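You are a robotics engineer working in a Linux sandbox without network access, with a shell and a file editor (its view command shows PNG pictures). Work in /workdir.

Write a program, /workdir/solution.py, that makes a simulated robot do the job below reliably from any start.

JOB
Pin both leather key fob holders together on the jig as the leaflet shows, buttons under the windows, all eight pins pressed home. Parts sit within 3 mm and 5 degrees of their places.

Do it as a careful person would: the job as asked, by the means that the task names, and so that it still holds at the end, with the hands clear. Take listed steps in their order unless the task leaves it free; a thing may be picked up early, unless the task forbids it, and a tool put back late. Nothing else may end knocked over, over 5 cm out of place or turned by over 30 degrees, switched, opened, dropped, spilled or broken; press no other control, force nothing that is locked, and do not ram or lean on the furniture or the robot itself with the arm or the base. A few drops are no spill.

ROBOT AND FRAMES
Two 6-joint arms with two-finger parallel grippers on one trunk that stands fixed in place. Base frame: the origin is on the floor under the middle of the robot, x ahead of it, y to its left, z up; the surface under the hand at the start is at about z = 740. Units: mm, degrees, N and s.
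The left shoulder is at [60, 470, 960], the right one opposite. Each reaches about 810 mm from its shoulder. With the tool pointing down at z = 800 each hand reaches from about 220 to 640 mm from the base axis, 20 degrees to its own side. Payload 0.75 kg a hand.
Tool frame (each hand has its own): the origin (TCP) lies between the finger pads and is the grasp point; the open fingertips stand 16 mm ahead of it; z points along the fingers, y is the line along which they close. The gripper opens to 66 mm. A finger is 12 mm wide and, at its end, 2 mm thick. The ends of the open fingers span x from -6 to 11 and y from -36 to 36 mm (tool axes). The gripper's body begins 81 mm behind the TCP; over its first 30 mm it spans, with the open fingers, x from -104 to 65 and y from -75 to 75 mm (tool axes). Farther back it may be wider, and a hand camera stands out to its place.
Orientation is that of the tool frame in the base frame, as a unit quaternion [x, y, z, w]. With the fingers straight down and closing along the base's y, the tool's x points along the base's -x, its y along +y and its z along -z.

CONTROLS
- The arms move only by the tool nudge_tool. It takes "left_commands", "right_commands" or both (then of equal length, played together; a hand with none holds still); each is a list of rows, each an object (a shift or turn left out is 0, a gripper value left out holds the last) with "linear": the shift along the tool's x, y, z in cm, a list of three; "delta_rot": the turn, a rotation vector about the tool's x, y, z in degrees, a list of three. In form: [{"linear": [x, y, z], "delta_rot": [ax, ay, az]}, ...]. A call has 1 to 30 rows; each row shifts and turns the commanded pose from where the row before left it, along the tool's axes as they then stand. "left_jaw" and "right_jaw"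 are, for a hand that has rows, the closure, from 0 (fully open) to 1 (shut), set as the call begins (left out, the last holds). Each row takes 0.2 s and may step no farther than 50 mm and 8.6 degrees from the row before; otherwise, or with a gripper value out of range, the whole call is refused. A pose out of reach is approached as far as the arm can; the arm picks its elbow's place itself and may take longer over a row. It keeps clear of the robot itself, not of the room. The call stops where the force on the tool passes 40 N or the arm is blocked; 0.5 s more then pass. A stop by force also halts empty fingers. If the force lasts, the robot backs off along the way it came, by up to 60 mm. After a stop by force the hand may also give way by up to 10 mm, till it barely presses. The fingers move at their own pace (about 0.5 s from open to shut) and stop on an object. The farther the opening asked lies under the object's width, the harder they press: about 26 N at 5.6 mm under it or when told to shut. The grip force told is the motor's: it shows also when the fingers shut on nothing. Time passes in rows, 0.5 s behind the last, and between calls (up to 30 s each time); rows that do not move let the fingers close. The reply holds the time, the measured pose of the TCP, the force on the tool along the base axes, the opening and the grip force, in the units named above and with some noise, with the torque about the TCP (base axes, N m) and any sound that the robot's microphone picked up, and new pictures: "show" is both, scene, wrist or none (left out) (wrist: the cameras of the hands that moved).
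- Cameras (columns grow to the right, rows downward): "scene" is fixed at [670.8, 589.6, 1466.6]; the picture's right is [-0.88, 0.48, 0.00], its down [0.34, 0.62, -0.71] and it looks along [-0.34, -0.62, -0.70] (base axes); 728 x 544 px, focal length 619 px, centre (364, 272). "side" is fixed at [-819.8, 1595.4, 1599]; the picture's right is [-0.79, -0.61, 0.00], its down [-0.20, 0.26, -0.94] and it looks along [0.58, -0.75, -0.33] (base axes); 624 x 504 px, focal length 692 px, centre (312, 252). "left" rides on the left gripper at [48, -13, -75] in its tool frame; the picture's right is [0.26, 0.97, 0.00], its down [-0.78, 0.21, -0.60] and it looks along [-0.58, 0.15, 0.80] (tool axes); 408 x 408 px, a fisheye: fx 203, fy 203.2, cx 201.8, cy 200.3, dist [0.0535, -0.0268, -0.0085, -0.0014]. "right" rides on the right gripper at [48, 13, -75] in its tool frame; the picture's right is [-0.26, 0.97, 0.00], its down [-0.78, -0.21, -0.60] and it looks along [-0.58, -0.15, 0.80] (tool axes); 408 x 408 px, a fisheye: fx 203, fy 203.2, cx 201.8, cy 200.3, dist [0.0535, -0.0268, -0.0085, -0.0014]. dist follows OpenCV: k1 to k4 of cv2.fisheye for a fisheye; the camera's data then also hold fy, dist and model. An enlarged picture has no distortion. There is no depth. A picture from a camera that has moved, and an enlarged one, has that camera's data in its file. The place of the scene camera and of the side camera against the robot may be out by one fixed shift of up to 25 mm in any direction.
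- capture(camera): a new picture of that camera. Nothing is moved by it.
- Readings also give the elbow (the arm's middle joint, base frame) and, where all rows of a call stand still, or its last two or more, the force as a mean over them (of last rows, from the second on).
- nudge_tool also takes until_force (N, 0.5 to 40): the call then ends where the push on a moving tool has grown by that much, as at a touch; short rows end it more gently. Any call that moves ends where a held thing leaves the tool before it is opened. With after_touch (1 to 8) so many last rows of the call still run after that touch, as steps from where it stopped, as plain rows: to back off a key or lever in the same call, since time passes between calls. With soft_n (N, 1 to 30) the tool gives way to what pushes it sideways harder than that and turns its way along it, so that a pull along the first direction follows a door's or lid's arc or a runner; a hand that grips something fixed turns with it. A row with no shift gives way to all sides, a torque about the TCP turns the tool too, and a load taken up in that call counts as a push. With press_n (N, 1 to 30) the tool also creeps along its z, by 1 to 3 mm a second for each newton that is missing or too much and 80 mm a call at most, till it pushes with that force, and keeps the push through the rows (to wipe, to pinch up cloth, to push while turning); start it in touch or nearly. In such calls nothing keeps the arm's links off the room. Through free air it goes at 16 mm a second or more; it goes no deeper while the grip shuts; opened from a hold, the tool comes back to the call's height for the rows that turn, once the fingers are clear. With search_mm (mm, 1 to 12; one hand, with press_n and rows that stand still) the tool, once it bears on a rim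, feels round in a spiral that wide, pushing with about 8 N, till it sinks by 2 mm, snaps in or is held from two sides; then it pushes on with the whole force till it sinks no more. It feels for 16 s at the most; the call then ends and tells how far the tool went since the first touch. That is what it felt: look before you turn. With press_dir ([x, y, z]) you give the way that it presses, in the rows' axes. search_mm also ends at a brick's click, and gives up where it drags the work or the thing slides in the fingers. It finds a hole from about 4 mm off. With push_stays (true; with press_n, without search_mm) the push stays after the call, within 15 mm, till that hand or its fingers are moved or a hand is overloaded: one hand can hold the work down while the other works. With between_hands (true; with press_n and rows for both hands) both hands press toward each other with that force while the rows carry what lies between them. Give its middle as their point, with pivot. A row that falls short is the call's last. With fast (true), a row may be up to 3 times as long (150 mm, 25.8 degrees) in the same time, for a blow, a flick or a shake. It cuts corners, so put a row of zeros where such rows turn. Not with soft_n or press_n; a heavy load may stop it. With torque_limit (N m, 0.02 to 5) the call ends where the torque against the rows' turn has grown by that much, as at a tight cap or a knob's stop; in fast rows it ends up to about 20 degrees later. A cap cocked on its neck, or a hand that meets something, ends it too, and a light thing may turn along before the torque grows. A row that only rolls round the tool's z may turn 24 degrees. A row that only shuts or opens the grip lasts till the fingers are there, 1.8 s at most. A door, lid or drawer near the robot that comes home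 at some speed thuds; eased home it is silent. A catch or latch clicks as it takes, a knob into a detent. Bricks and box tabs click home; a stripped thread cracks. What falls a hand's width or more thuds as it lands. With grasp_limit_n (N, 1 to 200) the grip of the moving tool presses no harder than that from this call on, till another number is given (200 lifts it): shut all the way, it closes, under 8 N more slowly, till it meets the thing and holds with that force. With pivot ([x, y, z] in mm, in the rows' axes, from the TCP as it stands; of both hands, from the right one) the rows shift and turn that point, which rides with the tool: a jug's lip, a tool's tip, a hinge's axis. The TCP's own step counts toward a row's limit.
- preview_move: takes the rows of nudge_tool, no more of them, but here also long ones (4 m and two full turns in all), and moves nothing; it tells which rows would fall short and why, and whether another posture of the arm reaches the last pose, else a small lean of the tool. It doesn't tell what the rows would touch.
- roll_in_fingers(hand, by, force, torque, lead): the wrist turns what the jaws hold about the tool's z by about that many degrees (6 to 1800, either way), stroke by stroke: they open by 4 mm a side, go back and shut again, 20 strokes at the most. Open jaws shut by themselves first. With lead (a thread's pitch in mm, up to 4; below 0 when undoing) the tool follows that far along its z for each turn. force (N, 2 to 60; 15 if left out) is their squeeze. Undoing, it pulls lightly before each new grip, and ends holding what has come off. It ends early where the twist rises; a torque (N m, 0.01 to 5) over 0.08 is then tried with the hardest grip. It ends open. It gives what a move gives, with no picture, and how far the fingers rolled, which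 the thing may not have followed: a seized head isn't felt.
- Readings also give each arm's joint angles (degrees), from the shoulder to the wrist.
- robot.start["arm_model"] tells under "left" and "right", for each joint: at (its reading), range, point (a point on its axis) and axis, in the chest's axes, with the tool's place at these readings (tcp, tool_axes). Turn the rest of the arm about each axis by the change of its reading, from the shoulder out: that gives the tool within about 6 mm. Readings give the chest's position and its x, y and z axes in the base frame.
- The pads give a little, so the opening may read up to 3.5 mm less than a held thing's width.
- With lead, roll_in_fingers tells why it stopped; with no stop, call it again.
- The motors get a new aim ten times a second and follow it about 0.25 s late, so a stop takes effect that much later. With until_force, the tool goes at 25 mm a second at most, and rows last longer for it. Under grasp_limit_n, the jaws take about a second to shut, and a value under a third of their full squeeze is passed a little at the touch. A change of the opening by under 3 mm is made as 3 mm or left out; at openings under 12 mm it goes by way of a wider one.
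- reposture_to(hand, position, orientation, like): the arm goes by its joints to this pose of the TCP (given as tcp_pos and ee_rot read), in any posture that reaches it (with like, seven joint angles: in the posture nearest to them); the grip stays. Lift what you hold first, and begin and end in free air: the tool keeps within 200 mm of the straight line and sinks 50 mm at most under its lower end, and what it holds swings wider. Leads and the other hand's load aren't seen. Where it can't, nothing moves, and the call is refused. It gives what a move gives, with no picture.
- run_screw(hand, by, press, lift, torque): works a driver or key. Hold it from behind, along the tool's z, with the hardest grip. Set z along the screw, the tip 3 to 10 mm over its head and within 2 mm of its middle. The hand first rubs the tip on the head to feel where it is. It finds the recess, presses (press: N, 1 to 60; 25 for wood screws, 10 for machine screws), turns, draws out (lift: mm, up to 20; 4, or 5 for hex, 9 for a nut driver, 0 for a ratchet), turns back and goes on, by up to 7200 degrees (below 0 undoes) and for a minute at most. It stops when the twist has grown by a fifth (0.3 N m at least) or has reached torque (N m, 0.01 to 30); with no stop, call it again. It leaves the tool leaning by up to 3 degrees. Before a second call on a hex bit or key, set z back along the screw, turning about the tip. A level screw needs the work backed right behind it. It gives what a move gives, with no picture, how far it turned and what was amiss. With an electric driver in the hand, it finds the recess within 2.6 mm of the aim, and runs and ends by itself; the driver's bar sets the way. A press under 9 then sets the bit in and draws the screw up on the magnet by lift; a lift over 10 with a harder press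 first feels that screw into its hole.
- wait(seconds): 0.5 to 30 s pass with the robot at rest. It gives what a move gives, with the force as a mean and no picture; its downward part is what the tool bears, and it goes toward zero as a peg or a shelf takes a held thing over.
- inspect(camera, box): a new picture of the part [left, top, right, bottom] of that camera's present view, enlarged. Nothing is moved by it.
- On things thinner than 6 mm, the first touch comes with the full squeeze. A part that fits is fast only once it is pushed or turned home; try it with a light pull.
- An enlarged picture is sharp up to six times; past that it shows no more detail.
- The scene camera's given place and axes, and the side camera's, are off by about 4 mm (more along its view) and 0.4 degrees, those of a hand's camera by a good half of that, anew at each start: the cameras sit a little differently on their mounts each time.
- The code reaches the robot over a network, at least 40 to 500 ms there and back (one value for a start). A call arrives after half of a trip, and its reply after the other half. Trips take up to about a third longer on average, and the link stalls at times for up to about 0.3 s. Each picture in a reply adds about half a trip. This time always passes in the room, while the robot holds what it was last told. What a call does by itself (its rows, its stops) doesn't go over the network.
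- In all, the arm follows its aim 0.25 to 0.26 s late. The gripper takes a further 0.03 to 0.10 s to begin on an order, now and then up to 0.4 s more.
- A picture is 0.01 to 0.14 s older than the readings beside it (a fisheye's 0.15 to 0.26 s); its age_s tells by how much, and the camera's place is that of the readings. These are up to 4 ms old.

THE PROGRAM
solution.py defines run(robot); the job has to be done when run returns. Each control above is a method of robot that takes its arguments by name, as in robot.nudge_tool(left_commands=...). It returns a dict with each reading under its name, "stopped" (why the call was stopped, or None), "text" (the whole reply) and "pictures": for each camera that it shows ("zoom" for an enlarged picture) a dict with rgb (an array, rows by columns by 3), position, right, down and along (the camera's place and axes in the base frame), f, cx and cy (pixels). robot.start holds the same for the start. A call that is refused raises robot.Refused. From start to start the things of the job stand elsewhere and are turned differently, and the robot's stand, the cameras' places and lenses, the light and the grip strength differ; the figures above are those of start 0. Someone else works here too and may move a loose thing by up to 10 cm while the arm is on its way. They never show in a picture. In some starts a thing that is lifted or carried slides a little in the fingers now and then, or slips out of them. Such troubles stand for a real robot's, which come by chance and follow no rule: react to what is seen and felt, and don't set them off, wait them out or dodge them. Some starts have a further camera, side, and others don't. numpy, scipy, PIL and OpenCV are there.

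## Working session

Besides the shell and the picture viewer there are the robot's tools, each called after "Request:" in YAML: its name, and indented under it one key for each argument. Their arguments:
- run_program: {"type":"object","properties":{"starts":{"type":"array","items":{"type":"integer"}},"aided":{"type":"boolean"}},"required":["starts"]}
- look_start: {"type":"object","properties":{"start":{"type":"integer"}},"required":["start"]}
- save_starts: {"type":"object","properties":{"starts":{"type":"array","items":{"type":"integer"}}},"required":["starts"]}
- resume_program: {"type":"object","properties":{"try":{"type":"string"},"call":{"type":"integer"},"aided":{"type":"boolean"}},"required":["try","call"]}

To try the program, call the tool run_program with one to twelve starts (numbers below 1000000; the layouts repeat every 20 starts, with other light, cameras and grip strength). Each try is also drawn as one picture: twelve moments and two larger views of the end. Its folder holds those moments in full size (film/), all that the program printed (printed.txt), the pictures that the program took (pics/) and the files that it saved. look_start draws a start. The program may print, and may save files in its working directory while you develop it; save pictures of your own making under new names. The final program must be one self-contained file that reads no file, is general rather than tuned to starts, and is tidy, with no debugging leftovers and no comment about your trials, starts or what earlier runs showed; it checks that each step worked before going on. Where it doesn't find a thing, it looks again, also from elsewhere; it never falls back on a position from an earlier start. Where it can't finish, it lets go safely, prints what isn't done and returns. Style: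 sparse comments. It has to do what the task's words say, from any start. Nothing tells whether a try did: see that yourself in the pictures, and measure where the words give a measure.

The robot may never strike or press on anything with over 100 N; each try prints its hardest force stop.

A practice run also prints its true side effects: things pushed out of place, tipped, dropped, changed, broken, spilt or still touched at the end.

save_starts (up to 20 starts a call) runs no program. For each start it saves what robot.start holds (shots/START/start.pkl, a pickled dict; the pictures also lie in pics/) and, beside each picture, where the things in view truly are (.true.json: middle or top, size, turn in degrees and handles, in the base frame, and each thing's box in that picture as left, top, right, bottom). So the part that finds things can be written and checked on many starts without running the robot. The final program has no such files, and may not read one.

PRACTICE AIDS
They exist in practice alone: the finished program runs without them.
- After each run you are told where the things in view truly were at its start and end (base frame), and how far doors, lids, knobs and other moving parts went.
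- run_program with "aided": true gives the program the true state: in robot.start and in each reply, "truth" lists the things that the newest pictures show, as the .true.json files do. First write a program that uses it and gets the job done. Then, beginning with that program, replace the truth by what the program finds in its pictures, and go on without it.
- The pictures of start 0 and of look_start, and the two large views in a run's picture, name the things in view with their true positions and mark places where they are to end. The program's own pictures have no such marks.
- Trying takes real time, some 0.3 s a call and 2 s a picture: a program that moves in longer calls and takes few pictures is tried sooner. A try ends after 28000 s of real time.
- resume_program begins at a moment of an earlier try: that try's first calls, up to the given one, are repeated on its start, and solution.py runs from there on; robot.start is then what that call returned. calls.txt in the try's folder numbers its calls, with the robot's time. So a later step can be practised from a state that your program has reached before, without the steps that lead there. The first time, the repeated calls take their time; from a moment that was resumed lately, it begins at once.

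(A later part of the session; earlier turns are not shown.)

```bash
cd /workdir; cat src/c_vision.py
```

```text
# ---------------------------------------------------------------- fitting the model to pictures

class View:
    """A picture with its lens, and the camera's pose as read and as it is now believed to be."""

    def __init__(self, picture):
        self.rgb = np.asarray(picture["rgb"]).astype(np.float32)
        self.size = np.array(self.rgb.shape[1::-1])
        self.focal = np.array([picture["f"], picture.get("fy", picture["f"])], float)
        self.centre = np.array([picture["cx"], picture["cy"]], float)
        self.dist = picture["dist"] if picture.get("model") == "fisheye" else None
        u, _, vt = np.linalg.svd(np.column_stack([picture["right"], picture["down"], picture["along"]]))
        self.read = pose(picture["position"], u @ vt)
        self.pose = self.read.copy()

    def bend(self, angle):
        k, a2 = self.dist, angle * angle
        return angle * (1 + a2 * (k[0] + a2 * (k[1] + a2 * (k[2] + a2 * k[3]))))

    def project(self, X):
        """Pixels of points in the base frame, and whether each is in the picture."""
        X = (np.asarray(X, float) - self.pose[:3, 3]) @ self.pose[:3, :3]
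        side = np.hypot(X[..., 0], X[..., 1]) + 1e-9
        angle = np.arctan2(side, X[..., 2])
        capped = np.minimum(angle, 1.3)
        radius = np.tan(capped) if self.dist is None else self.bend(capped)
        uv = X[..., :2] * (radius / side)[..., None] * self.focal + self.centre
        return uv, (angle < 1.08) & np.all((uv > 3) & (uv < self.size - 3), axis=-1)

    def rays(self, uv):
        """Unit rays through pixels, in the base frame."""
        xy = (np.asarray(uv, float) - self.centre) / self.focal
        radius = np.linalg.norm(xy, axis=-1) + 1e-9
        if self.dist is None:
            angle = np.arctan(radius)
        else:
            table = np.linspace(0, 1.3, 400)
            angle = np.interp(radius, self.bend(table), table)
        d = np.concatenate([xy * (np.sin(angle) / radius)[..., None], np.cos(angle)[..., None]], axis=-1)
        return d @ self.pose[:3, :3].T

    def sample(self, uv):
        uv = (uv - 0.5).astype(np.float32)
        return cv2.remap(self.rgb, uv[..., 0], uv[..., 1], cv2.INTER_LINEAR, borderMode=cv2.BORDER_REPLICATE)


def cast(bodies, origin, rays):
    """What each ray meets first: distance, number of the body, expected log colour."""
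    depth, owner, colour = np.full(len(rays), np.inf), np.full(len(rays), -1), np.zeros((len(rays), 3))
    for k, body in enumerate(bodies):
        R = body.pose[:3, :3]
        o, d = (origin - body.at) @ R, rays @ R
        for solid in body.shape.solids:
            to = solid.centre - o
            i = np.flatnonzero(to @ to - np.maximum(d @ to, 0) ** 2 < solid.radius ** 2)
            if len(i):
                t, normal = solid.hit(o, d[i])
                first = t < depth[i]
                i = i[first]
                depth[i], owner[i] = t[first], k
                shade = 0.0 if solid.smooth else 0.4 * (np.clip(normal[first] @ R[2], 0, 1)[:, None] - 1)
                colour[i] = LOG_COLOUR[solid.colour] + shade
    return depth, owner, colour


def silhouette(solid, eye):
    local = (solid.points - eye) @ frame_along(solid.centre - eye)
    flat = (1000 * local[:, :2] / np.maximum(local[:, 2:], 1)).astype(np.float32)
    return along_loop(solid.points[cv2.convexHull(flat, returnPoints=False)[:, 0]], 0.6)


TONE = np.array([[1 / 3, 1 / 3, 1 / 3], [1, -1, 0], [0, 1, -1]]) / np.array([[0.25], [0.1], [0.1]])


class Edges:
    """Visible edge points of some bodies in a view, each with a search line across it."""

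    def __init__(self, view, bodies, scene, reach, spacing=5.0):
        self.view, eye = view, view.pose[:3, 3]
        X, D, ink, size, who = [], [], [], [], []
        for body in bodies:
            lines = body.shape.lines + [silhouette(s, apply(inv(body.pose), eye)) + (None, 99)
                                        for s in body.shape.solids if s.smooth]
            for points, directions, mark, extent in lines:
                X.append(apply(body.pose, points))
                D.append(directions @ body.pose[:3, :3].T)
                ink.append(np.broadcast_to(np.nan if mark is None else mark, (len(points), 3)))
                size.append(np.full(len(points), extent))
                who.append(np.full(len(points), scene.index(body)))
        X, D, ink, size, who = (np.concatenate(a) for a in (X, D, ink, size, who))
        uv, seen = view.project(X)
        marked = ~np.isnan(ink[:, 0])
        distance = np.linalg.norm(X - eye, axis=1)
        seen &= size * view.focal[0] / distance > 7
        run = np.cumsum(np.minimum(np.linalg.norm(np.diff(uv, axis=0, prepend=uv[:1]), axis=1)
                                   * np.where(marked, 2, 1), spacing) / spacing).astype(int)
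        i = np.flatnonzero(seen & (np.diff(run, prepend=-1) > 0))
        X, D, ink, who, uv, marked, distance = (a[i] for a in (X, D, ink, who, uv, marked, distance))
        tangent = unit(view.project(X + 0.05 * D)[0] - uv)
        across = np.column_stack([tangent[:, 1], -tangent[:, 0]])
        inward = view.project(X + 0.05 * np.cross(UP, D))[0] - uv
        across[marked & (np.sum(inward * across, 1) < 0)] *= -1
        n = len(X)
        depth, owner, colour = cast(scene, eye, view.rays(np.vstack([uv + 1.5 * across, uv - 1.5 * across])))
        depth, owner = depth.reshape(2, n), owner.reshape(2, n)
        step = np.where(marked[:, None], ink, colour[:n]) - colour[n:]
        slack = 1.5 + 6 * distance / view.focal[0]
        mine = (owner == who) & (np.abs(depth - distance) < np.where(marked, slack, slack + 5))
        keep = mine.any(0) & (depth.min(0) > distance - slack - np.where(marked, 0, 5)) & (owner.min(0) >= 0)
        keep &= np.linalg.norm(step @ TONE.T, axis=1) > 0.5
        self.X, self.uv, self.across, self.tangent = X[keep], uv[keep], across[keep], tangent[keep]
        self.marked, self.offsets = marked[keep], np.arange(-reach, reach + 1.0)
        if keep.any():
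            self.measure(step[keep] @ TONE.T)

    def __len__(self):
        return len(self.X)

    def measure(self, expected):
        """How well each place on each search line matches the expected change of colour."""
        t = np.arange(self.offsets[0] - 2, self.offsets[-1] + 3)
        line = self.uv[:, None] + t[None, :, None] * self.across[:, None]
        side = np.where(self.marked, 0.4, 1.2)[:, None, None] * self.tangent[:, None]
        rgb = sum(self.view.sample(line + k * side) for k in (-1, 0, 1)) / 3
        tone = np.log(rgb + 6) @ TONE.T
        change = tone[:, 4:] - tone[:, :-4]
        strength = np.linalg.norm(expected, axis=1)[:, None]
        agree = np.einsum("ntc,nc->nt", change, expected) / strength
        cosine = agree / (np.linalg.norm(change, axis=2) + 1e-6)
        self.score = np.clip(agree / np.maximum(0.6 * strength, 0.8), 0, 1) * np.clip(cosine, 0, 1) ** 2
        slope = np.linalg.norm(rgb[:, 2:] - rgb[:, :-2], axis=2)
        before, middle, after = slope[:, :-2], slope[:, 1:-1], slope[:, 2:]
        peak = (middle >= before) & (middle > after)
        self.places = self.offsets + np.where(peak, 0.5 * (before - after) / np.minimum(before - 2 * middle + after, -1e-6), 0)
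        self.peaks = np.where(peak, self.score, 0)

    def jacobian(self, centre):
        """Pixels across the edge for each mm and degree that the points move about centre."""
        g = np.column_stack([np.sum((self.view.project(self.X + 0.05 * e)[0] - self.uv) * self.across, 1) / 0.05
                             for e in np.eye(3)])
        return np.hstack([g, np.radians(np.cross(self.X - centre, g))])


def search(edges, J, spread, rng):
    """The motion, within the prior's spread, that lays most edge points on matching edges."""
    score, reach = np.vstack([e.score for e in edges]), int(edges[0].offsets[-1])
    pick = rng.permutation(len(J))[:450]
    score, A = score[pick].astype(np.float32), (J[pick] @ spread).astype(np.float32)
    rows = np.arange(len(A))[None]
    mean, root = np.zeros(spread.shape[1]), np.eye(spread.shape[1])
    for _ in range(9):
        width = float(np.clip(0.3 * np.sqrt(np.median(np.sum((A @ root) ** 2, 1))), 0.7, 6))
        field = cv2.GaussianBlur(cv2.dilate(score, np.ones((1, 2 * int(width) + 1))), (0, 1), width)
        field[:, [0, -1]] = field.mean(1, keepdims=True)
        z = mean + rng.standard_normal((700, len(mean))) @ root.T
        index = np.clip(np.rint(z.astype(np.float32) @ A.T), -reach, reach).astype(int) + reach
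        merit = field[rows, index].mean(1) - 0.003 * np.sum(z * z, 1)
        best = z[np.argsort(-merit)[:35]]
        mean, root = best.mean(0), np.linalg.cholesky(1.3 * np.cov(best.T) + 1e-6 * np.eye(len(mean)))
    return mean


class Fit:
    """Outcome of a fit: share of edge points matched, their number, and the pose's information."""

    def __init__(self, share=0.0, count=0, information=None, centre=None):
        self.share, self.count, self.centre = share, count, centre
        self.information = np.zeros((6, 6)) if information is None else information


def fit(views, bodies, scene, centre, spread, move, rounds=3):
    """Finds the motion of the bodies against the views; move(M) carries out each step of it.

    The columns of spread are one standard deviation of the motion (shift, turn about centre).
    """
    rng = np.random.default_rng(0)
    total, result = np.zeros(spread.shape[1]), Fit()
    for k in range(rounds):
        reach = 5
        if k < rounds - 1:
            probe = [Edges(v, bodies, scene, 1, 15) for v in views]
            wander = [np.linalg.norm(e.jacobian(centre) @ spread, axis=1) for e in probe if len(e)]
            if not wander:
                return Fit()
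            reach = int(np.clip(2.5 * np.percentile(np.concatenate(wander), 80) / 4 ** k, 5, 90))
        edges = [e for e in (Edges(v, bodies, scene, reach) for v in views) if len(e)]
        if sum(map(len, edges)) < 8:
            return Fit()
        J = np.vstack([e.jacobian(centre) for e in edges])
        places, peaks = np.vstack([e.places for e in edges]), np.vstack([e.peaks for e in edges])
        A, rows = J @ spread, np.arange(len(J))
        z = search(edges, J, spread / 4 ** k, rng) / 4 ** k if reach > 6 else np.zeros(len(total))
        for width in (3, 2.5, 2, 1.5, 1.2, 1, 1):
            miss = places - (A @ z)[:, None]
            liking = peaks / (1 + (miss / width) ** 2) ** 2
            j = liking.argmax(1)
            w = 0.3 * liking[rows, j]
            z = np.linalg.solve((A.T * w) @ A + np.eye(len(z)), (A.T * w) @ places[rows, j] - total)
        total += z
        move(twist(spread @ z, centre))
        matched = (np.abs(miss[rows, j]) < 1.5) & (peaks[rows, j] > 0.25)
        result = Fit(matched.mean(), int(matched.sum()), (J.T * w) @ J, centre)
    return result


def spread_of(shift, angle):
    return np.diag(np.r_[np.broadcast_to(shift, 3), np.broadcast_to(angle, 3)].astype(float))


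def fit_camera(views, bodies, scene, centre, spread, rounds=3, riders=()):
    """Moves the views, and the bodies that ride with them, until they see the bodies where they are."""
    def move(M):
        for thing in (*views, *riders):
            thing.pose = inv(M) @ thing.pose
    return fit(views, bodies, scene, centre, spread, move, rounds)


def fit_body(views, body, scene, spread, rounds=3, centre=None):
    def move(M):
        body.pose = M @ body.pose
    others = [b for b in scene if b is not body]
    return fit(views, [body], others + [body], body.at.copy() if centre is None else centre, spread, move, rounds)


def board_colour(view, scene):
    """The log colour of the board in this picture, which everything else is judged against."""
    uv = (np.mgrid[0:1:40j, 0:1:40j].reshape(2, -1).T * 0.9 + 0.05) * view.size
    colour = cast(scene, view.pose[:3, 3], view.rays(uv))[2]
    seen = np.log(view.sample(uv[None])[0] + 6) - colour
    on_board = np.all(np.abs(colour) < 0.01, axis=1) & view.project(view.pose[:3, 3] + view.rays(uv))[1]
    return np.median(seen[on_board] if on_board.sum() > 20 else seen, axis=0)


def spot(view, body, scene, low, high):
    """Poses between two corners on the bench where the picture has the body's colour in the body's form."""
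    cell, solid = 1.5, body.shape.solids[0]
    level = body.at[2] + solid.centre[2] * body.pose[2, 2]
    x, y = np.meshgrid(np.arange(low[0], high[0], cell), np.arange(low[1], high[1], cell), indexing="ij")
    uv, seen = view.project(np.stack([x, y, np.full(x.shape, level)], -1))
    off = np.log(view.sample(uv) + 6) - board_colour(view, scene) - LOG_COLOUR[solid.colour]
    yellower = off[..., 1] - off[..., 2]
    if solid.colour == "brass":
        yellower = np.minimum(yellower - 0.1, 0)
    unlike = (off.mean(-1) / 0.6) ** 2 + ((off[..., 0] - off[..., 1]) / 0.2) ** 2 + (yellower / 0.25) ** 2
    likeness = (np.exp(-unlike / 2) * seen).astype(np.float32)
    for known in scene:
        if known.kind == "pin" or known.kind in LAYERS:
            cover = np.zeros(x.shape, np.uint8)
            for part in known.shape.solids:
                rays = apply(known.pose, part.points) - view.pose[:3, 3]
                on_level = view.pose[:2, 3] + rays[:, :2] * (level - view.pose[2, 3]) / np.minimum(rays[:, 2:], -1)
                cv2.fillConvexPoly(cover, cv2.convexHull(((on_level - low)[:, ::-1] / cell).astype(np.int32)), 1)
            likeness[cv2.dilate(cover, np.ones((5, 5))) > 0] *= 0 if known.kind == body.kind else 0.6

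    n = int(np.linalg.norm(solid.points, axis=1).max() / cell) + 12
    grid = np.mgrid[-n:n + 1, -n:n + 1, 0:1].reshape(3, -1).T * cell
    scores, yaws = [], np.arange(0, 360, 15)
    for yaw in yaws:
        turned = Body(body.kind, body.shape, pose(R=rot_z(yaw) @ body.pose[:3, :3]))
        _, owner, colour = cast([turned], 1000 * UP, unit(grid - 1000 * UP))
        hue = colour - LOG_COLOUR[solid.colour]
        inside = ((owner == 0) & (np.ptp(hue, axis=1) < 0.01)).reshape(2 * n + 1, -1).astype(np.float32)
        around = cv2.dilate(inside, np.ones((9, 9))) - cv2.dilate(inside, np.ones((3, 3)))
        scores.append(cv2.filter2D(likeness, -1, inside / inside.sum() - around / around.sum()))
    best = np.max(scores, axis=0)
    if solid.colour == "brass":
        too_wide = cv2.blur(likeness, (25, 25)) > 0.3
        best[cv2.dilate(too_wide.astype(np.uint8), np.ones((31, 31))) > 0] *= 0.3
    while best.max() > 0.18:
        i, j = np.unravel_index(best.argmax(), best.shape)
        yaw = yaws[np.argmax([s[i, j] for s in scores])]
        yield pose([x[i, j], y[i, j], body.at[2]], rot_z(yaw) @ body.pose[:3, :3])
        best[np.hypot(x - x[i, j], y - y[i, j]) < 0.6 * solid.radius + 5] = 0
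```

```bash
cd /workdir; cat src/d_arm.py
```

```text
# ---------------------------------------------------------------- the arms

class Trouble(Exception):
    """A step did not work out; it may be tried again."""


def hinge(axis, angles):
    """Turns about the x (0), y (1) or z (2) axis, for any number of angles."""
    c, s = np.cos(np.radians(angles)), np.sin(np.radians(angles))
    i, j = (axis + 1) % 3, (axis + 2) % 3
    R = np.zeros(np.shape(angles) + (3, 3))
    R[..., axis, axis], R[..., i, i], R[..., j, j], R[..., i, j], R[..., j, i] = 1, c, c, -s, s
    return R


class Chain:
    """An arm's kinematics. Its angles are zero with the arm stretched straight up."""

    def __init__(self, start, side):
        model = start["arm_model"][side]
        P = np.array(model["point"]) + start["chest position"]
        upper = P[3] - P[1]
        self.shoulder = P[1]
        self.lengths = [np.linalg.norm(upper), np.linalg.norm(P[5] - P[3]), math.dist(model["tcp"], model["point"][5])]
        sign = math.copysign(1, model["axis"][0][2])
        crank = math.degrees(math.atan2(math.hypot(*upper[:2]), upper[2])) - model["at"][1]
        self.signs, self.zeros = np.array([sign, 1, 1, sign, 1, sign]), np.array([0, crank, -crank, 0, 0, 0])
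        self.low, self.high = (np.delete(model["range"], 2, 0) + self.zeros[:, None]).T
        self.low[2], self.low[4] = 14, 6
        self.high[1] += 3  # the shoulder works well right up to its limit

    def settle(self, angles, M):
        """The joint angles that agree best with the rounded readings of both the joints and the tool."""
        q = np.delete(angles, 2) * self.signs + self.zeros
        J = self.jacobian(q)
        return q + np.linalg.solve(J.T @ J + 1.2 * np.eye(6), J.T @ gap_between(self.forward(q), M))

    def links(self, q):
        """The tool's pose, and each joint's axis and a point on it."""
        R, p, axes, points = np.eye(3), self.shoulder, [], []
        for k, (axis, length) in enumerate(zip((2, 1, 1, 2, 1, 2), (0, *self.lengths[:2], 0, self.lengths[2], 0))):
            R = R @ hinge(axis, q[..., k])
            axes.append(R[..., axis])
            points.append(p + 0 * R[..., 2])
            p = p + R[..., 2] * length
        return pose(p, R), np.stack(axes, -2), np.stack(points, -2)

    def forward(self, q):
        return self.links(q)[0]

    def jacobian(self, q):
        M, axes, points = self.links(q)
        return np.hstack([np.radians(np.cross(axes, M[:3, 3] - points)), axes]).T

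    def levers(self, q):
        """How the hand's weight loads each joint."""
        M, axes, points = self.links(q)
        weight = M[..., :3, :] @ [-25, 0, -110, 1]
        return np.cross(weight[..., None, :] - points, axes)[..., 2] / [500, 500, 300, 100, 100, 100]

    def inverse(self, M):
        a, b, c = self.lengths
        w = M[..., :3, 3] - M[..., :3, 2] * c - self.shoulder
        d = np.minimum(np.linalg.norm(w, axis=-1), a + b - 1e-6)
        heading = np.degrees(np.arctan2(w[..., 1], w[..., 0]))
        slope = np.degrees(np.arctan2(np.hypot(w[..., 0], w[..., 1]), w[..., 2]))
        upper = slope - np.degrees(np.arccos((a * a + d * d - b * b) / (2 * a * d)))
        fore = slope + np.degrees(np.arccos((b * b + d * d - a * a) / (2 * b * d)))
        W = np.swapaxes(hinge(2, heading) @ hinge(1, fore), -1, -2) @ M[..., :3, :3]
        wrist = [np.arctan2(W[..., 1, 2], W[..., 0, 2]), np.arccos(np.clip(W[..., 2, 2], -1, 1)),
                 np.arctan2(W[..., 2, 1], -W[..., 2, 0])]
        return np.stack([heading, upper, fore - upper, *np.degrees(wrist)], -1)

    def room(self, q):
        """Degrees to the nearest limit, a straight elbow or wrist included."""
        return np.minimum(q - self.low, self.high - q).min(-1)


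class Calibration:
    """Where the tool truly is at given joint readings, learnt from the pictures by a Kalman filter.

    The state: a passing and a lasting offset of each joint, its sag, the shoulder's place, the tool's mount.
    """
    SPREAD = np.r_[0.1, 0.1, 0.1, 0.25, 0.2, 0.25, 1.5, 1.5, 1.5, 2, 2, 2, 0.01, 1.5, 1.5, 1.5, 1.5, 0.5,
                   20, 20, 5, 1.5, 1.5, 1.5, 0.4, 0.4, 0.4]

    def __init__(self, chain):
        self.chain, self.x, self.P = chain, np.zeros(len(self.SPREAD)), np.diag(self.SPREAD ** 2)
        self.posture = np.zeros(6)

    def offsets(self, q):
        return self.x[:6] + self.x[6:12] + self.x[12:18] * self.chain.levers(q)

    def true_pose(self, q):
        M = self.chain.forward(q + self.offsets(q))
        return pose(self.x[18:21]) @ M @ twist(self.x[21:], np.zeros(3))

    def joints_for(self, T):
        true = self.chain.inverse(pose(-self.x[18:21]) @ T @ inv(twist(self.x[21:], np.zeros(3))))
        q = true - self.offsets(true - self.offsets(true))
        q[..., 2] *= true[..., 2] > 8
        return q

    def slopes(self, q):
        J, R = self.chain.jacobian(q + self.offsets(q)), self.true_pose(q)[:3, :3]
        return np.hstack([J, J, J * self.chain.levers(q), np.eye(6, 3), np.kron(np.eye(2), R)])

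    def spread(self, q):
        H = self.slopes(q)
        return np.linalg.cholesky(H @ self.P @ H.T + 1e-6 * np.eye(6))

    def age(self, q):
        """The passing offsets fade with the distance from the posture in which they were learnt."""
        keep, self.posture = math.exp(-np.abs(q - self.posture) @ [8, 8, 6, 3, 3, 1.5] / 150), q
        self.x[:6] *= keep
        self.P[:6] *= keep
        self.P[:, :6] *= keep
        self.P[:6, :6] += np.diag(self.SPREAD[:6] ** 2) * (1 - keep ** 2)

    def doubt(self, factor):
        self.P[:6, :6] += np.diag((factor * self.SPREAD[:6]) ** 2)

    def learn(self, q, seen, information):
        floor = np.diag([0.1, 0.1, 0.1, 0.04, 0.04, 0.04]) ** 2
        H = self.slopes(q)
        S = H @ self.P @ H.T
        for _ in range(2):
            self.x += self.P @ H.T @ np.linalg.solve(S + 1e-5 * np.eye(6), gap_between(self.true_pose(q), seen))
        noise = np.linalg.inv(information + 1e-6 * np.eye(6)) + floor
        self.P -= self.P @ H.T @ np.linalg.solve(S + noise, H @ self.P)
        self.P = (self.P + self.P.T) / 2


class Friction:
    """Each joint sags under its load, and follows its command only beyond a dead band (play).

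    A Kalman filter learns two errors of the commanded pose: one that lasts, and one that wanders as the tool moves.
    """
    STIFFNESS = np.array([3000, 4700, 3900, 2700, 2700, 2700])  # N mm for each degree
    SAG = np.array([0, 1.22, 0.46, 0.52, 0.24, 0])
    PLAY, PLAY_BY_LOAD = np.array([0.15, 0.06, 0.42, 0.18, 0.21, 0.18]), np.array([0, 0.78, 0, 0, 0, 0])
    WANDER, FADING = np.repeat([0.75, 0.125], 3), np.repeat([0.05, 0.015], 3)

    def __init__(self, chain, q):
        self.chain, self.x, self.P = chain, np.zeros(12), np.diag(np.tile(self.WANDER, 2) ** 2)
        _, play, gearing = self.terms(q)
        unknown = np.linalg.inv(gearing[:, :6]) * 0.6 * play
        self.P[:6, :6] += unknown @ unknown.T

    def terms(self, q):
        """The sag and the play in a posture, and what the errors do to its joint angles."""
        load, G = self.chain.levers(q), np.linalg.inv(self.chain.jacobian(q))
        lever = self.chain.forward(q)[:3, 3] - self.chain.shoulder
        gearing = np.hstack([G[:, :3], G[:, 3:] + np.radians(np.cross(lever, G[:, :3])), G])
        return self.SAG * load, self.PLAY + self.PLAY_BY_LOAD * np.abs(load), gearing

    def lag(self, q, way):
        sag, play, gearing = self.terms(q)
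        return sag + gearing[:, :6] @ self.x[:6] - way * play

    def response(self, pull, play):
        return pull - np.clip(0.94 * pull, -play, play)

    def errors(self, distances):
        """For moves of these lengths, samples of the errors that they may end with."""
        z = np.random.default_rng(0).standard_normal((12, 18))
        z = np.vstack([z, -z]) / np.sqrt(np.mean(z ** 2, 0))
        now = self.x + z[:, :12] @ np.linalg.cholesky(self.P + 1e-9 * np.eye(12)).T
        keep = np.exp(-np.outer(distances, np.r_[np.zeros(6), self.FADING]))[:, None]
        return keep * now + np.sqrt(1 - keep ** 2) * np.tile(self.WANDER * z[:, 12:], 2)

    def age(self, distance, angle):
        keep = np.exp(-np.r_[np.full(6, 1e-5 * distance), self.FADING * distance + np.repeat([0.02, 0.7], 3) * angle])
        self.x[6:] *= keep[6:]
        self.P = self.P * np.outer(keep, keep) + np.diag((1 - keep ** 2) * np.tile(self.WANDER, 2) ** 2)

    def learn(self, q, command, way):
        """Learns from the joints that trail their command; way is 0 for the others."""
        sag, play, H = self.terms(q)
        gain = self.P @ H.T @ np.linalg.inv(H @ self.P @ H.T + np.diag(np.where(way, 0.055, 100) ** 2))
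        self.x += gain @ np.clip(q - command - sag + way * play - H @ self.x, -1.5, 1.5)
        self.P -= gain @ H @ self.P


class Arm:
    """Moves are planned in joint angles and sent as rows, with each joint's friction allowed for."""

    def __init__(self, robot, side):
        self.robot, self.side, self.sign = robot, side, 1 if side == "left" else -1
        self.chain = Chain(robot.start, side)
        self.calibration = Calibration(self.chain)
        self.sounds = set()
        self.note(robot.start)
        self.take_over()
        self.lens = View(robot.start["pictures"][side])
        self.camera = inv(self.read) @ self.lens.read
        self.fingers = [Body("finger", finger_shape(k), pose(), k) for k in (1, -1)]
        self.palm = Body("palm", palm_shape(self.sign), pose())
        self.held, self.hold = None, None
        self.aim, self.snags = None, []  # the pose being made for, and those at which something went wrong

    def note(self, reply):
        def get(name):
            return np.array(reply[f"{self.side}_{name}"], float)
        self.reply, self.gap = reply, float(get("finger_gap"))
        self.sounds.update(re.findall(r"\w+", " ".join(re.findall(r"heard:.*", reply.get("text", "")))))
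        self.read = pose(get("tcp_pos"), Rotation.from_quat(get("ee_rot")).as_matrix())
        self.q = self.chain.settle(get("joint angles"), self.read)

    def take_over(self):
        """Goes on from an arm at rest, whose command is known only to within the play of its joints."""
        self.friction = Friction(self.chain, self.q)
        self.command = self.q - 0.75 * self.friction.lag(self.q, 0)

    @property
    def pose(self):
        return self.calibration.true_pose(self.q)

    def riders(self):
        """The hand's own parts and what it holds, each put where it now is."""
        T = self.palm.pose = self.pose
        for finger in self.fingers:
            finger.pose = T @ pose([0, finger.side * self.gap / 2, 0])
        if self.held:
            self.held.pose = T @ self.hold
        return self.fingers + [self.palm] + [self.held] * bool(self.held)

    def send(self, waypoints, still=0, opening=None, **options):
        """Commands these joint angles, a row each. Returns why the arm stopped early, or None."""
        rows, M = [], self.chain.forward(self.command)
        for q in waypoints:
            step = inv(M) @ self.chain.forward(q)
            shift, turned = step[:3, 3].round(1), turn_of(step[:3, :3]).round(2)
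            rows.append({"linear": (shift / 10).tolist(), "delta_rot": turned.tolist()})
            M = M @ pose(shift, turn(turned))
            self.friction.age(np.linalg.norm(shift), np.linalg.norm(turned))
        rows += [{"linear": [0, 0, 0]}] * still
        if opening is not None:
            options[f"{self.side}_jaw"] = float(np.clip(1 - opening / 66, 0, 1))
        for k in range(0, len(rows), 30):
            self.note(self.robot.nudge_tool(**{f"{self.side}_commands": rows[k:k + 30]}, **options))
            if self.reply["stopped"]:
                self.take_over()
                return self.reply["stopped"]
        self.command = self.chain.inverse(M)
        return None

    def line(self, a, b, step):
        """Joint angles from a to b, close enough for one row each."""
        for n in range(1 + int(np.abs(b - a).max() / 9), 200):
            points = np.linspace(a, b, n + 1)
            M = self.chain.forward(points)
            turned = Rotation.from_matrix(M[1:, :3, :3] @ np.swapaxes(M[:-1, :3, :3], 1, 2)).magnitude()
            if np.linalg.norm(np.diff(M[:, :3, 3], axis=0), axis=1).max() < step and np.degrees(turned.max()) < 8:
                break
        return list(points[1:])

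    def follow(self, path, step=40, **options):
        """Goes through these joint angles, which end in free air."""
        waypoints, q, command = [], self.q, self.command
        for goal in path:
            change = goal - q
            lag, take_up = (np.where(np.abs(change) > 0.05, self.friction.lag(at, np.sign(change)), q - command)
                            for at in (goal, q))
            if np.abs(change).max() > 0.5 and np.abs(q - take_up - command).max() > 0.5:
                waypoints += 2 * waypoints[-1:] + self.line(command, q - take_up, 45)  # dwell, then take up the play
                command = q - take_up
            waypoints += self.line(command, goal - lag, step)
            q, command = goal, goal - lag
        stopped = self.send(waypoints, **options)
        if not stopped:
            self.friction.learn(self.q, self.command, np.sign(change) * (np.abs(change) > 0.3))
        return stopped

    def slide(self, shift, step=5, **options):
        """Shifts the command without turning it, which the arm follows more exactly than any turn."""
        M, n = self.chain.forward(self.command), int(np.linalg.norm(shift) / step) + 1
        return self.send([self.chain.inverse(shifted(M, np.multiply(shift, k / n))) for k in range(1, n + 1)], **options)

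    def trim(self, point, goal, weight, onward=0.0, push=None):
        """Brings a point given in tool axes to goal by the slide that is expected to miss least.

        A miss in height counts by weight, and the swerve that a further descent would begin with by
        onward. Where there may be a touch, push is its force, and the slide is kept short.
        """
        T, q, friction = self.pose, self.q, self.friction
        J = self.chain.jacobian(q + self.calibration.offsets(q))
        at_point = J[:3] + np.radians(np.cross(J[3:].T, T[:3, :3] @ point)).T
        sag, play, gearing = friction.terms(q)
        per_shift = np.linalg.inv(self.chain.jacobian(self.command))[:, :3]
        pull = self.command + sag - q + np.degrees(at_point[2]) * (push or 0) / friction.STIFFNESS
        shift = wanted = goal - apply(T, point)
        rng, thrift = np.random.default_rng(0), 0.001 if push is None else 0.03 / (1 + push) ** 2
        for width in (8, 4, 2, 1, 0.4, 0.15):
            tries = shift + np.vstack([np.zeros(3), width * rng.standard_normal((150, 3))])
            pulls = pull + (tries @ per_shift.T)[:, None] + friction.errors(np.linalg.norm(tries, axis=1)) @ gearing.T
            moved = friction.response(pulls, play)
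            swerve = friction.response(pulls - moved - 3 * per_shift[:, 2], play) @ at_point.T + 3 * UP
            misses = (moved @ at_point.T - wanted) * [1, 1, weight], onward * swerve * [1, 1, 0.3]
            cost = sum(np.sum(miss ** 2, 2).mean(1) for miss in misses) + thrift * np.sum((tries - wanted) ** 2, 1)
            best = np.argmin(cost)
            shift, expected = tries[best], moved[best].mean(0)
        if self.slide(shift, 5, still=1 if push is None else 3):
            raise Trouble(f"the {self.side} hand met something")
        if push is None:
            way = np.sign(expected + self.q - q)
            friction.learn(self.q, self.command, way * (np.maximum(way * (self.q - q), way * expected) > 0.07 * play + 0.05))

    def sink(self, point, goal, push=None):
        """Lowers the point to goal without turning back, steering as it goes."""
        above, owed = (apply(self.pose, point) - goal)[2], 0
        for _ in range(8 if push is None else 5):
            if above < 0.8:
                break
            if not owed:
                known = copy.deepcopy(self.friction)
            before, aim = above, max(0.6 * above - 1.2, 0)
            self.trim(point, goal + aim * UP, 0.5 if above > 3 else 0.8, 0.7, push)
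            above = (apply(self.pose, point) - goal)[2]
            owed = 0 if before - above > 0.4 else owed + max(before - aim, 3)
            if owed > 11:
                self.friction = known
                if push is None and above > 3:
                    raise Trouble(f"the {self.side} hand was held up")
                break

    def home_in(self, point, goal, tolerance, slack, push=None):
        """Trims till the point is at goal, within slack mm in height, or nearly so."""
        for n in range(10):
            miss = apply(self.pose, point) - goal
            level = abs(miss[2]) < slack + 0.1 * n
            if level and np.abs(miss[:2]).max() < tolerance + 0.04 * n:
                break
            self.trim(point, goal, 0.35 if level else 1.2, 0, push)

    def miss(self, T, points):
        """How far some points of the tool are off their places at pose T: aside at worst, and above."""
        off = apply(self.pose, points) - apply(T, points)
        return np.hypot(off[:, 0], off[:, 1]).max(), off[:, 2].mean()

    def set_jaws(self, opening, **options):
        return self.send([], 4, opening, **options)


def tool_axes(heading, tilt, roll=0.0):
    """Fingers down, leaning toward heading by tilt; with no roll the camera trails on the low side."""
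    return hinge(2, heading) @ hinge(1, 180 - np.asarray(tilt, float)) @ hinge(2, roll)
```

```bash
cd /workdir; cat src/e_bench.py
```

```text
# ---------------------------------------------------------------- what is where

LYING = rot_y(90)


def sure(result, share=0.5, count=30):
    return result.share >= share and result.count >= count


def spun_like(place, other):
    """A pin's pose, spun about its own axis to be as near as can be to another."""
    x = place[:3, :3].T @ other[:3, 0]
    return place @ pose(R=rot_z(math.degrees(math.atan2(x[1], x[0]))))


def best_of(tries):
    return max(tries, key=lambda t: t[0].count * t[0].share)


class Bench:
    """The model of the bench, kept in step with what the cameras see."""

    def __init__(self, robot):
        self.robot = robot
        self.arms = [Arm(robot, "left"), Arm(robot, "right")]
        self.board = Body("board", board_shape(), pose())
        self.jig = Body("jig", jig_shape(), pose([-9, 0, NEST_Z]))
        self.fixed = [self.board, self.jig] + [Body("rack", rack_shape(), pose([-120, 279 * k, BOARD_Z])) for k in (1, -1)]
        self.fixed.append(Body("rests", rests_shape(), pose()))
        self.leaflet = Body("leaflet", leaflet_shape(), pose([190, -70, TABLE_Z + 2]))
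        self.platform = Body("platform", platform_shape(), pose())
        self.parts = {}
        for k, colour in LEATHER.items():
            for kind, shape, y, z in (("plain shell", plain_shape(colour), 155, 765), ("welt", welt_shape(), 243, 759),
                                      ("window shell", window_shape(colour), 331, 759)):
                self.parts[kind, k] = Body(kind, shape, pose([35, k * y, z]), k)
        self.loose = list(self.parts.values())
        for k, colour in REMOTE.items():
            self.parts["remote", k] = Body("remote", remote_shape(colour), pose([0, 0, BOARD_Z + 8.9]), k)
        self.pin_shape = pin_shape()

    @property
    def pins(self):
        return [body for body in self.loose if body.kind == "pin"]

    def bodies(self, arm=None):
        resting = [b for b in self.loose if all(b is not a.held for a in self.arms)]
        return self.fixed + [self.leaflet, self.platform] + resting + (arm.riders() if arm else [])

    def place_of(self, kind, side):
        return self.jig.pose @ pose([0, side * NEST_Y, LAYERS[kind]])

    def terrain(self, without=None, ghosts=()):
        return Terrain([b for b in self.bodies() if b is not without] + list(ghosts))

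    def stacks(self):
        """The parts as they will lie on the jig."""
        return [Body(b.kind, b.shape, self.place_of(b.kind, b.side)) for b in self.parts.values()]

    # ---- pictures

    def picture(self, arm, around=None):
        """A new picture from the hand: the whole of it, or enlarged around some points."""
        if around is None:
            view = View(self.robot.capture(camera=arm.side)["pictures"][arm.side])
        else:
            arm.lens.pose = arm.pose @ arm.camera
            uv = arm.lens.project(around)[0]
            half = np.clip(np.ptp(uv, axis=0).max() / 2, 34, 150)
            middle = np.clip((uv.min(0) + uv.max(0)) / 2, half, arm.lens.size - half)
            box = [int(v) for v in (*(middle - half), *(middle + half))]
            view = View(self.robot.inspect(camera=arm.side, box=box)["pictures"]["zoom"])
        view.pose = arm.pose @ arm.camera
        return view

    def look(self, arm, around=None, skip=None, insist=True):
        """Takes a wide picture, and a close one if asked, and learns from them where the hand is."""
        marks = [b for b in self.bodies() if b in self.fixed or (b.kind in LAYERS and b is not skip)]
        arm.note(self.robot.wait(seconds=0.5))
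        arm.calibration.age(arm.q)
        views = [self.picture(arm)]
        if not self.register(arm, views, marks, (0.7, 4, 10) if insist else (0.7, 2)) and insist:
            raise Trouble(f"the {arm.side} camera can't make out the bench")
        if around is not None:
            views.append(self.picture(arm, around() if callable(around) else around))
        return views

    def sharpen(self, arm, views, marks):
        """Learns from a close picture just where the hand is against these marks."""
        calibration, scene, T = arm.calibration, self.bodies(arm), arm.pose
        calibration.doubt(0.3)
        result = fit_camera(views[1:], marks, scene, T[:3, 3], calibration.spread(arm.q), 3, arm.riders())
        if sure(result, 0.45, 30):
            calibration.learn(arm.q, views[1].pose @ inv(arm.camera), result.information)
        for view in views:
            view.pose = arm.pose @ arm.camera

    def register(self, arm, views, marks, doubts):
        calibration = arm.calibration
        for doubt in doubts:
            calibration.doubt(doubt)
            scene, T = self.bodies(arm), arm.pose
            result = fit_camera(views, marks, scene, T[:3, 3], calibration.spread(arm.q), 4, arm.riders())
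            if sure(result, 0.45, 60) or sure(result, 0.8, 30):
                calibration.learn(arm.q, views[0].pose @ inv(arm.camera), result.information)
                return True
            for view in views:
                view.pose = T @ arm.camera
        return False

    def measure_fingers(self, arm):
        """Finds how the camera sits against the fingertips."""
        tips = apply(arm.pose, box((-8, 14), (-40, 40), (2, 18)))
        view = self.picture(arm, tips)
        scene, T = self.bodies(arm), arm.pose
        result = fit_camera([view], arm.fingers, scene, view.pose[:3, 3].copy(), spread_of(2.5, 0.25), 4)
        if not sure(result, 0.5, 80):
            raise Trouble(f"the {arm.side} camera can't make out its fingers")
        arm.camera = inv(T) @ view.pose

    def measure_hold(self, arm, views):
        """Finds how the held thing sits in the fingers. Returns whether it could."""
        body, T, tries = arm.held, arm.pose, []
        for shift, angle in ((1.5, 3), (3, 7), (5, 14)):
            spread = np.kron(np.eye(2), T[:3, :3]) @ spread_of([shift, 0.5, shift], [0.5 * angle, angle, 0.5 * angle])
            tries.append((fit_body(views, body, self.bodies(arm), spread, 4, apply(T, PAD)), body.pose))
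            if sure(tries[-1][0], 0.65, 25):
                break
        result, place = best_of(tries)
        if sure(result, 0.45, 25):
            arm.hold = inv(T) @ place
        return sure(result, 0.45, 25)

    # ---- finding things

    def find_kit(self, views):
        """Finds the board with its kit, wherever it lies in front of the robot; the fixed cameras are trusted most."""
        kit, found, likely = self.fixed + self.loose, [], (500, -40, 0)
        starts = [np.array([x, y, 0]) for x in range(380, 661, 40) for y in range(-160, 161, 40)]
        for view in views:
            tilt, tries = 0.5 if view.dist is None else 3, []
            for start in sorted(starts, key=lambda p: math.dist(p, likely)):
                view.pose = shifted(view.read, -start)
                result = fit_camera([view], kit, kit, self.jig.at, spread_of([20, 20, 12], [tilt, tilt, 3]), 4)
                tries.append((result, view.pose))
                if sure(result, 0.6, 200):
                    break
            result, view.pose = best_of(tries)
            if sure(result, 0.4, 150):
                found.append((result.share - tilt / 10, view))
                likely = (view.read @ inv(view.pose))[:3, 3] * [1, 1, 0]
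        if not found:
            raise Trouble("the kit was not found")
        best = max(found, key=lambda f: f[0])[1]
        M = best.read @ inv(best.pose)
        M = pose([*apply(M, BOARD_Z * UP)[:2], 0], rot_z(yaw_of(M)))
        for thing in kit + views:
            thing.pose = M @ thing.pose
        self.find_leaflet([view for _, view in found])

    def find_leaflet(self, views):
        tries = []
        for x in (160, 195, 230):
            for y in range(-200, 121, 64):
                self.leaflet.pose = self.board.pose @ pose([x, y, TABLE_Z + 2])
                spread = spread_of([18, 30, 0.1], [0.01, 0.01, 5])
                tries.append((fit_body(views, self.leaflet, self.bodies(), spread), self.leaflet.pose))
        self.leaflet.pose = max(tries, key=lambda t: t[0].count)[1]

    def refit(self, arm, views, body, start, shift, angle):
        """Fits a thing that lies about, within the freedom that its lying leaves it. Returns the fit and the pose."""
        body.pose = start
        level = abs(lean_of(body.pose) - 90 * (body.kind == "pin")) < 2
        tilt = (1 if body.kind == "pin" else 0.3 + 0.1 * angle) if level else 0.7 * angle
        spread = spread_of([shift, shift, 0.3 + (0.05 if level else 0.4) * shift], [tilt, tilt, angle])
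        return fit_body(views, body, self.bodies(arm), spread, 4), body.pose

    def guesses(self, body, place, view):
        """The ways in which a thing spotted at this place may be lying."""
        terrain, eye, rind = self.terrain(body), view.pose[:3, 3], rind_of(body.shape)
        ray, turns = unit(place[:3, 3] - eye), [place[:3, :3], rot_z(180) @ place[:3, :3]]
        near = apply(place, np.vstack([rind, rind * [-1, -1, -1]]) * 1.2)
        floor = terrain.under(near)
        if np.ptp(floor) > 3:
            uphill = np.r_[(floor - floor.mean()) @ near[:, :2], 0]
            for R, angle in [(R, angle) for R in turns for angle in (14, 30)]:
                turns.append(turn(angle * unit(np.cross(-R[:, 2] if body.kind == "pin" else uphill, UP))) @ R)
        poses = []
        for R in turns + [rot_y(180)] * (body.kind == "pin"):
            base = np.array([-PIN_RADIUS * UP]) if body.kind == "pin" and abs(R[2, 2]) < 0.1 else rind @ R.T
            for dx, dy in ((0, 0), (-6, -6), (-6, 6), (6, -6), (6, 6)):
                at = place[:3, 3]
                for _ in range(2):
                    z = (terrain.under(base + at + [dx, dy, 0]) - base[:, 2]).max()
                    at = eye + ray * (z - eye[2]) / ray[2]
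                if all(M[1] is not R or abs(M[0][2] - z) > 4 for M in poses):
                    poses.append((at, R))
        return [pose(at, R) for at, R in poses]

    def confirm(self, arm, body, place, wide):
        """Looks closely at a place where a thing was spotted, and puts it in the model if it is there."""
        before, body.pose = body.pose, place
        radius = np.linalg.norm(corners_of(body) - body.at, axis=1).max()
        view = self.picture(arm, body.at + radius * np.vstack([np.eye(3), -np.eye(3)]))
        result, body.pose = best_of([self.refit(arm, [view], body, M, 3, 9) for M in self.guesses(body, place, wide)])
        twin = any(b is not body and b.kind == body.kind and math.dist(b.at, body.at) < 9 for b in self.loose)
        if twin or not sure(result, 0.5, 25):
            body.pose = before
            return False
        if body not in self.loose:
            self.loose.append(body)
        return True

    def spy(self, arm, body, shift=np.zeros(3)):
        """Brings the pose of a thing under the hand up to date; it may have gone by up to shift. Returns whether it could."""
        before = body.pose
        views = self.look(arm, lambda: np.vstack([corners_of(body, 4) + k * shift for k in (0, 1)]), body, False)
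        tries = [self.refit(arm, views, body, shifted(before, k * shift), 3, 4)
                 for k in np.linspace(0, 1, 1 + int(np.linalg.norm(shift) / 3.5))]
        if not sure(best_of(tries)[0], 0.65):
            tries.append(self.refit(arm, views, body, before, 7, 12))
        if not sure(best_of(tries)[0], 0.55):
            level = rot_z(yaw_of(before)) if body.kind != "pin" else rot_z(yaw_of(before[:, 2:])) @ LYING
            tries += [self.refit(arm, views, body, M, 3, 9) for M in self.guesses(body, pose(before[:3, 3], level), views[0])]
        result, place = best_of(tries)
        found = sure(result, 0.48)
        body.pose = before if not found else spun_like(place, before) if body.kind == "pin" else place
        return found

    def track(self, arm, views, body):
        """Follows a part that may have slid on its stack. Returns whether it is still to be seen."""
        before, tries = body.pose, []
        for shift in (1, 3):
            body.pose = before
            spread = spread_of([shift, shift, 0.01], [0.01, 0.01, shift])
            tries.append((fit_body(views, body, self.bodies(arm), spread, 4), body.pose))
        result, place = best_of(tries)
        body.pose = place if sure(result, 0.45) else before
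        return sure(result, 0.45)

    def seek(self, arm, view, body, most=1):
        """Looks in a wide picture for a thing that is not in the model, or for more pins."""
        rest = {"pin": 752, "remote": BOARD_Z + 8.9, "plain shell": 760}.get(body.kind, 755)
        probe = Body(body.kind, body.shape, pose([0, 0, rest], LYING if body.kind == "pin" else np.eye(3)))
        scene, eye, misses = self.bodies(arm), view.pose[:3, 3], 0
        for place in spot(view, probe, scene, *(self.board.at[:2] + [[-260, -520], [260, 520]])):
            ray = unit(place[:3, 3] - eye)
            first = scene[cast(scene, eye, ray[None])[1][0]]
            if first.kind in ("finger", "palm", "platform", "leaflet") or ray[2] > -0.55:
                continue
            if any(np.linalg.norm(np.cross(b.at - eye, ray)) < (8 if b in scene else 18)
                   for b in self.loose if b.kind == body.kind):
                continue
            if self.confirm(arm, body, place, view):
                body, most = Body("pin", self.pin_shape, pose()), most - 1
            else:
                misses += 1
            if most == 0 or misses == (5 if probe.kind == "pin" else 2):
                return

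    @property
    def missing(self):
        return [body for body in self.parts.values() if body not in self.loose]

    def seek_missing(self, arm, view):
        for body in self.missing:
            self.seek(arm, view, body)
        if len(self.pins) < 8:
            self.seek(arm, view, Body("pin", self.pin_shape, pose()), 8 - len(self.pins))
```

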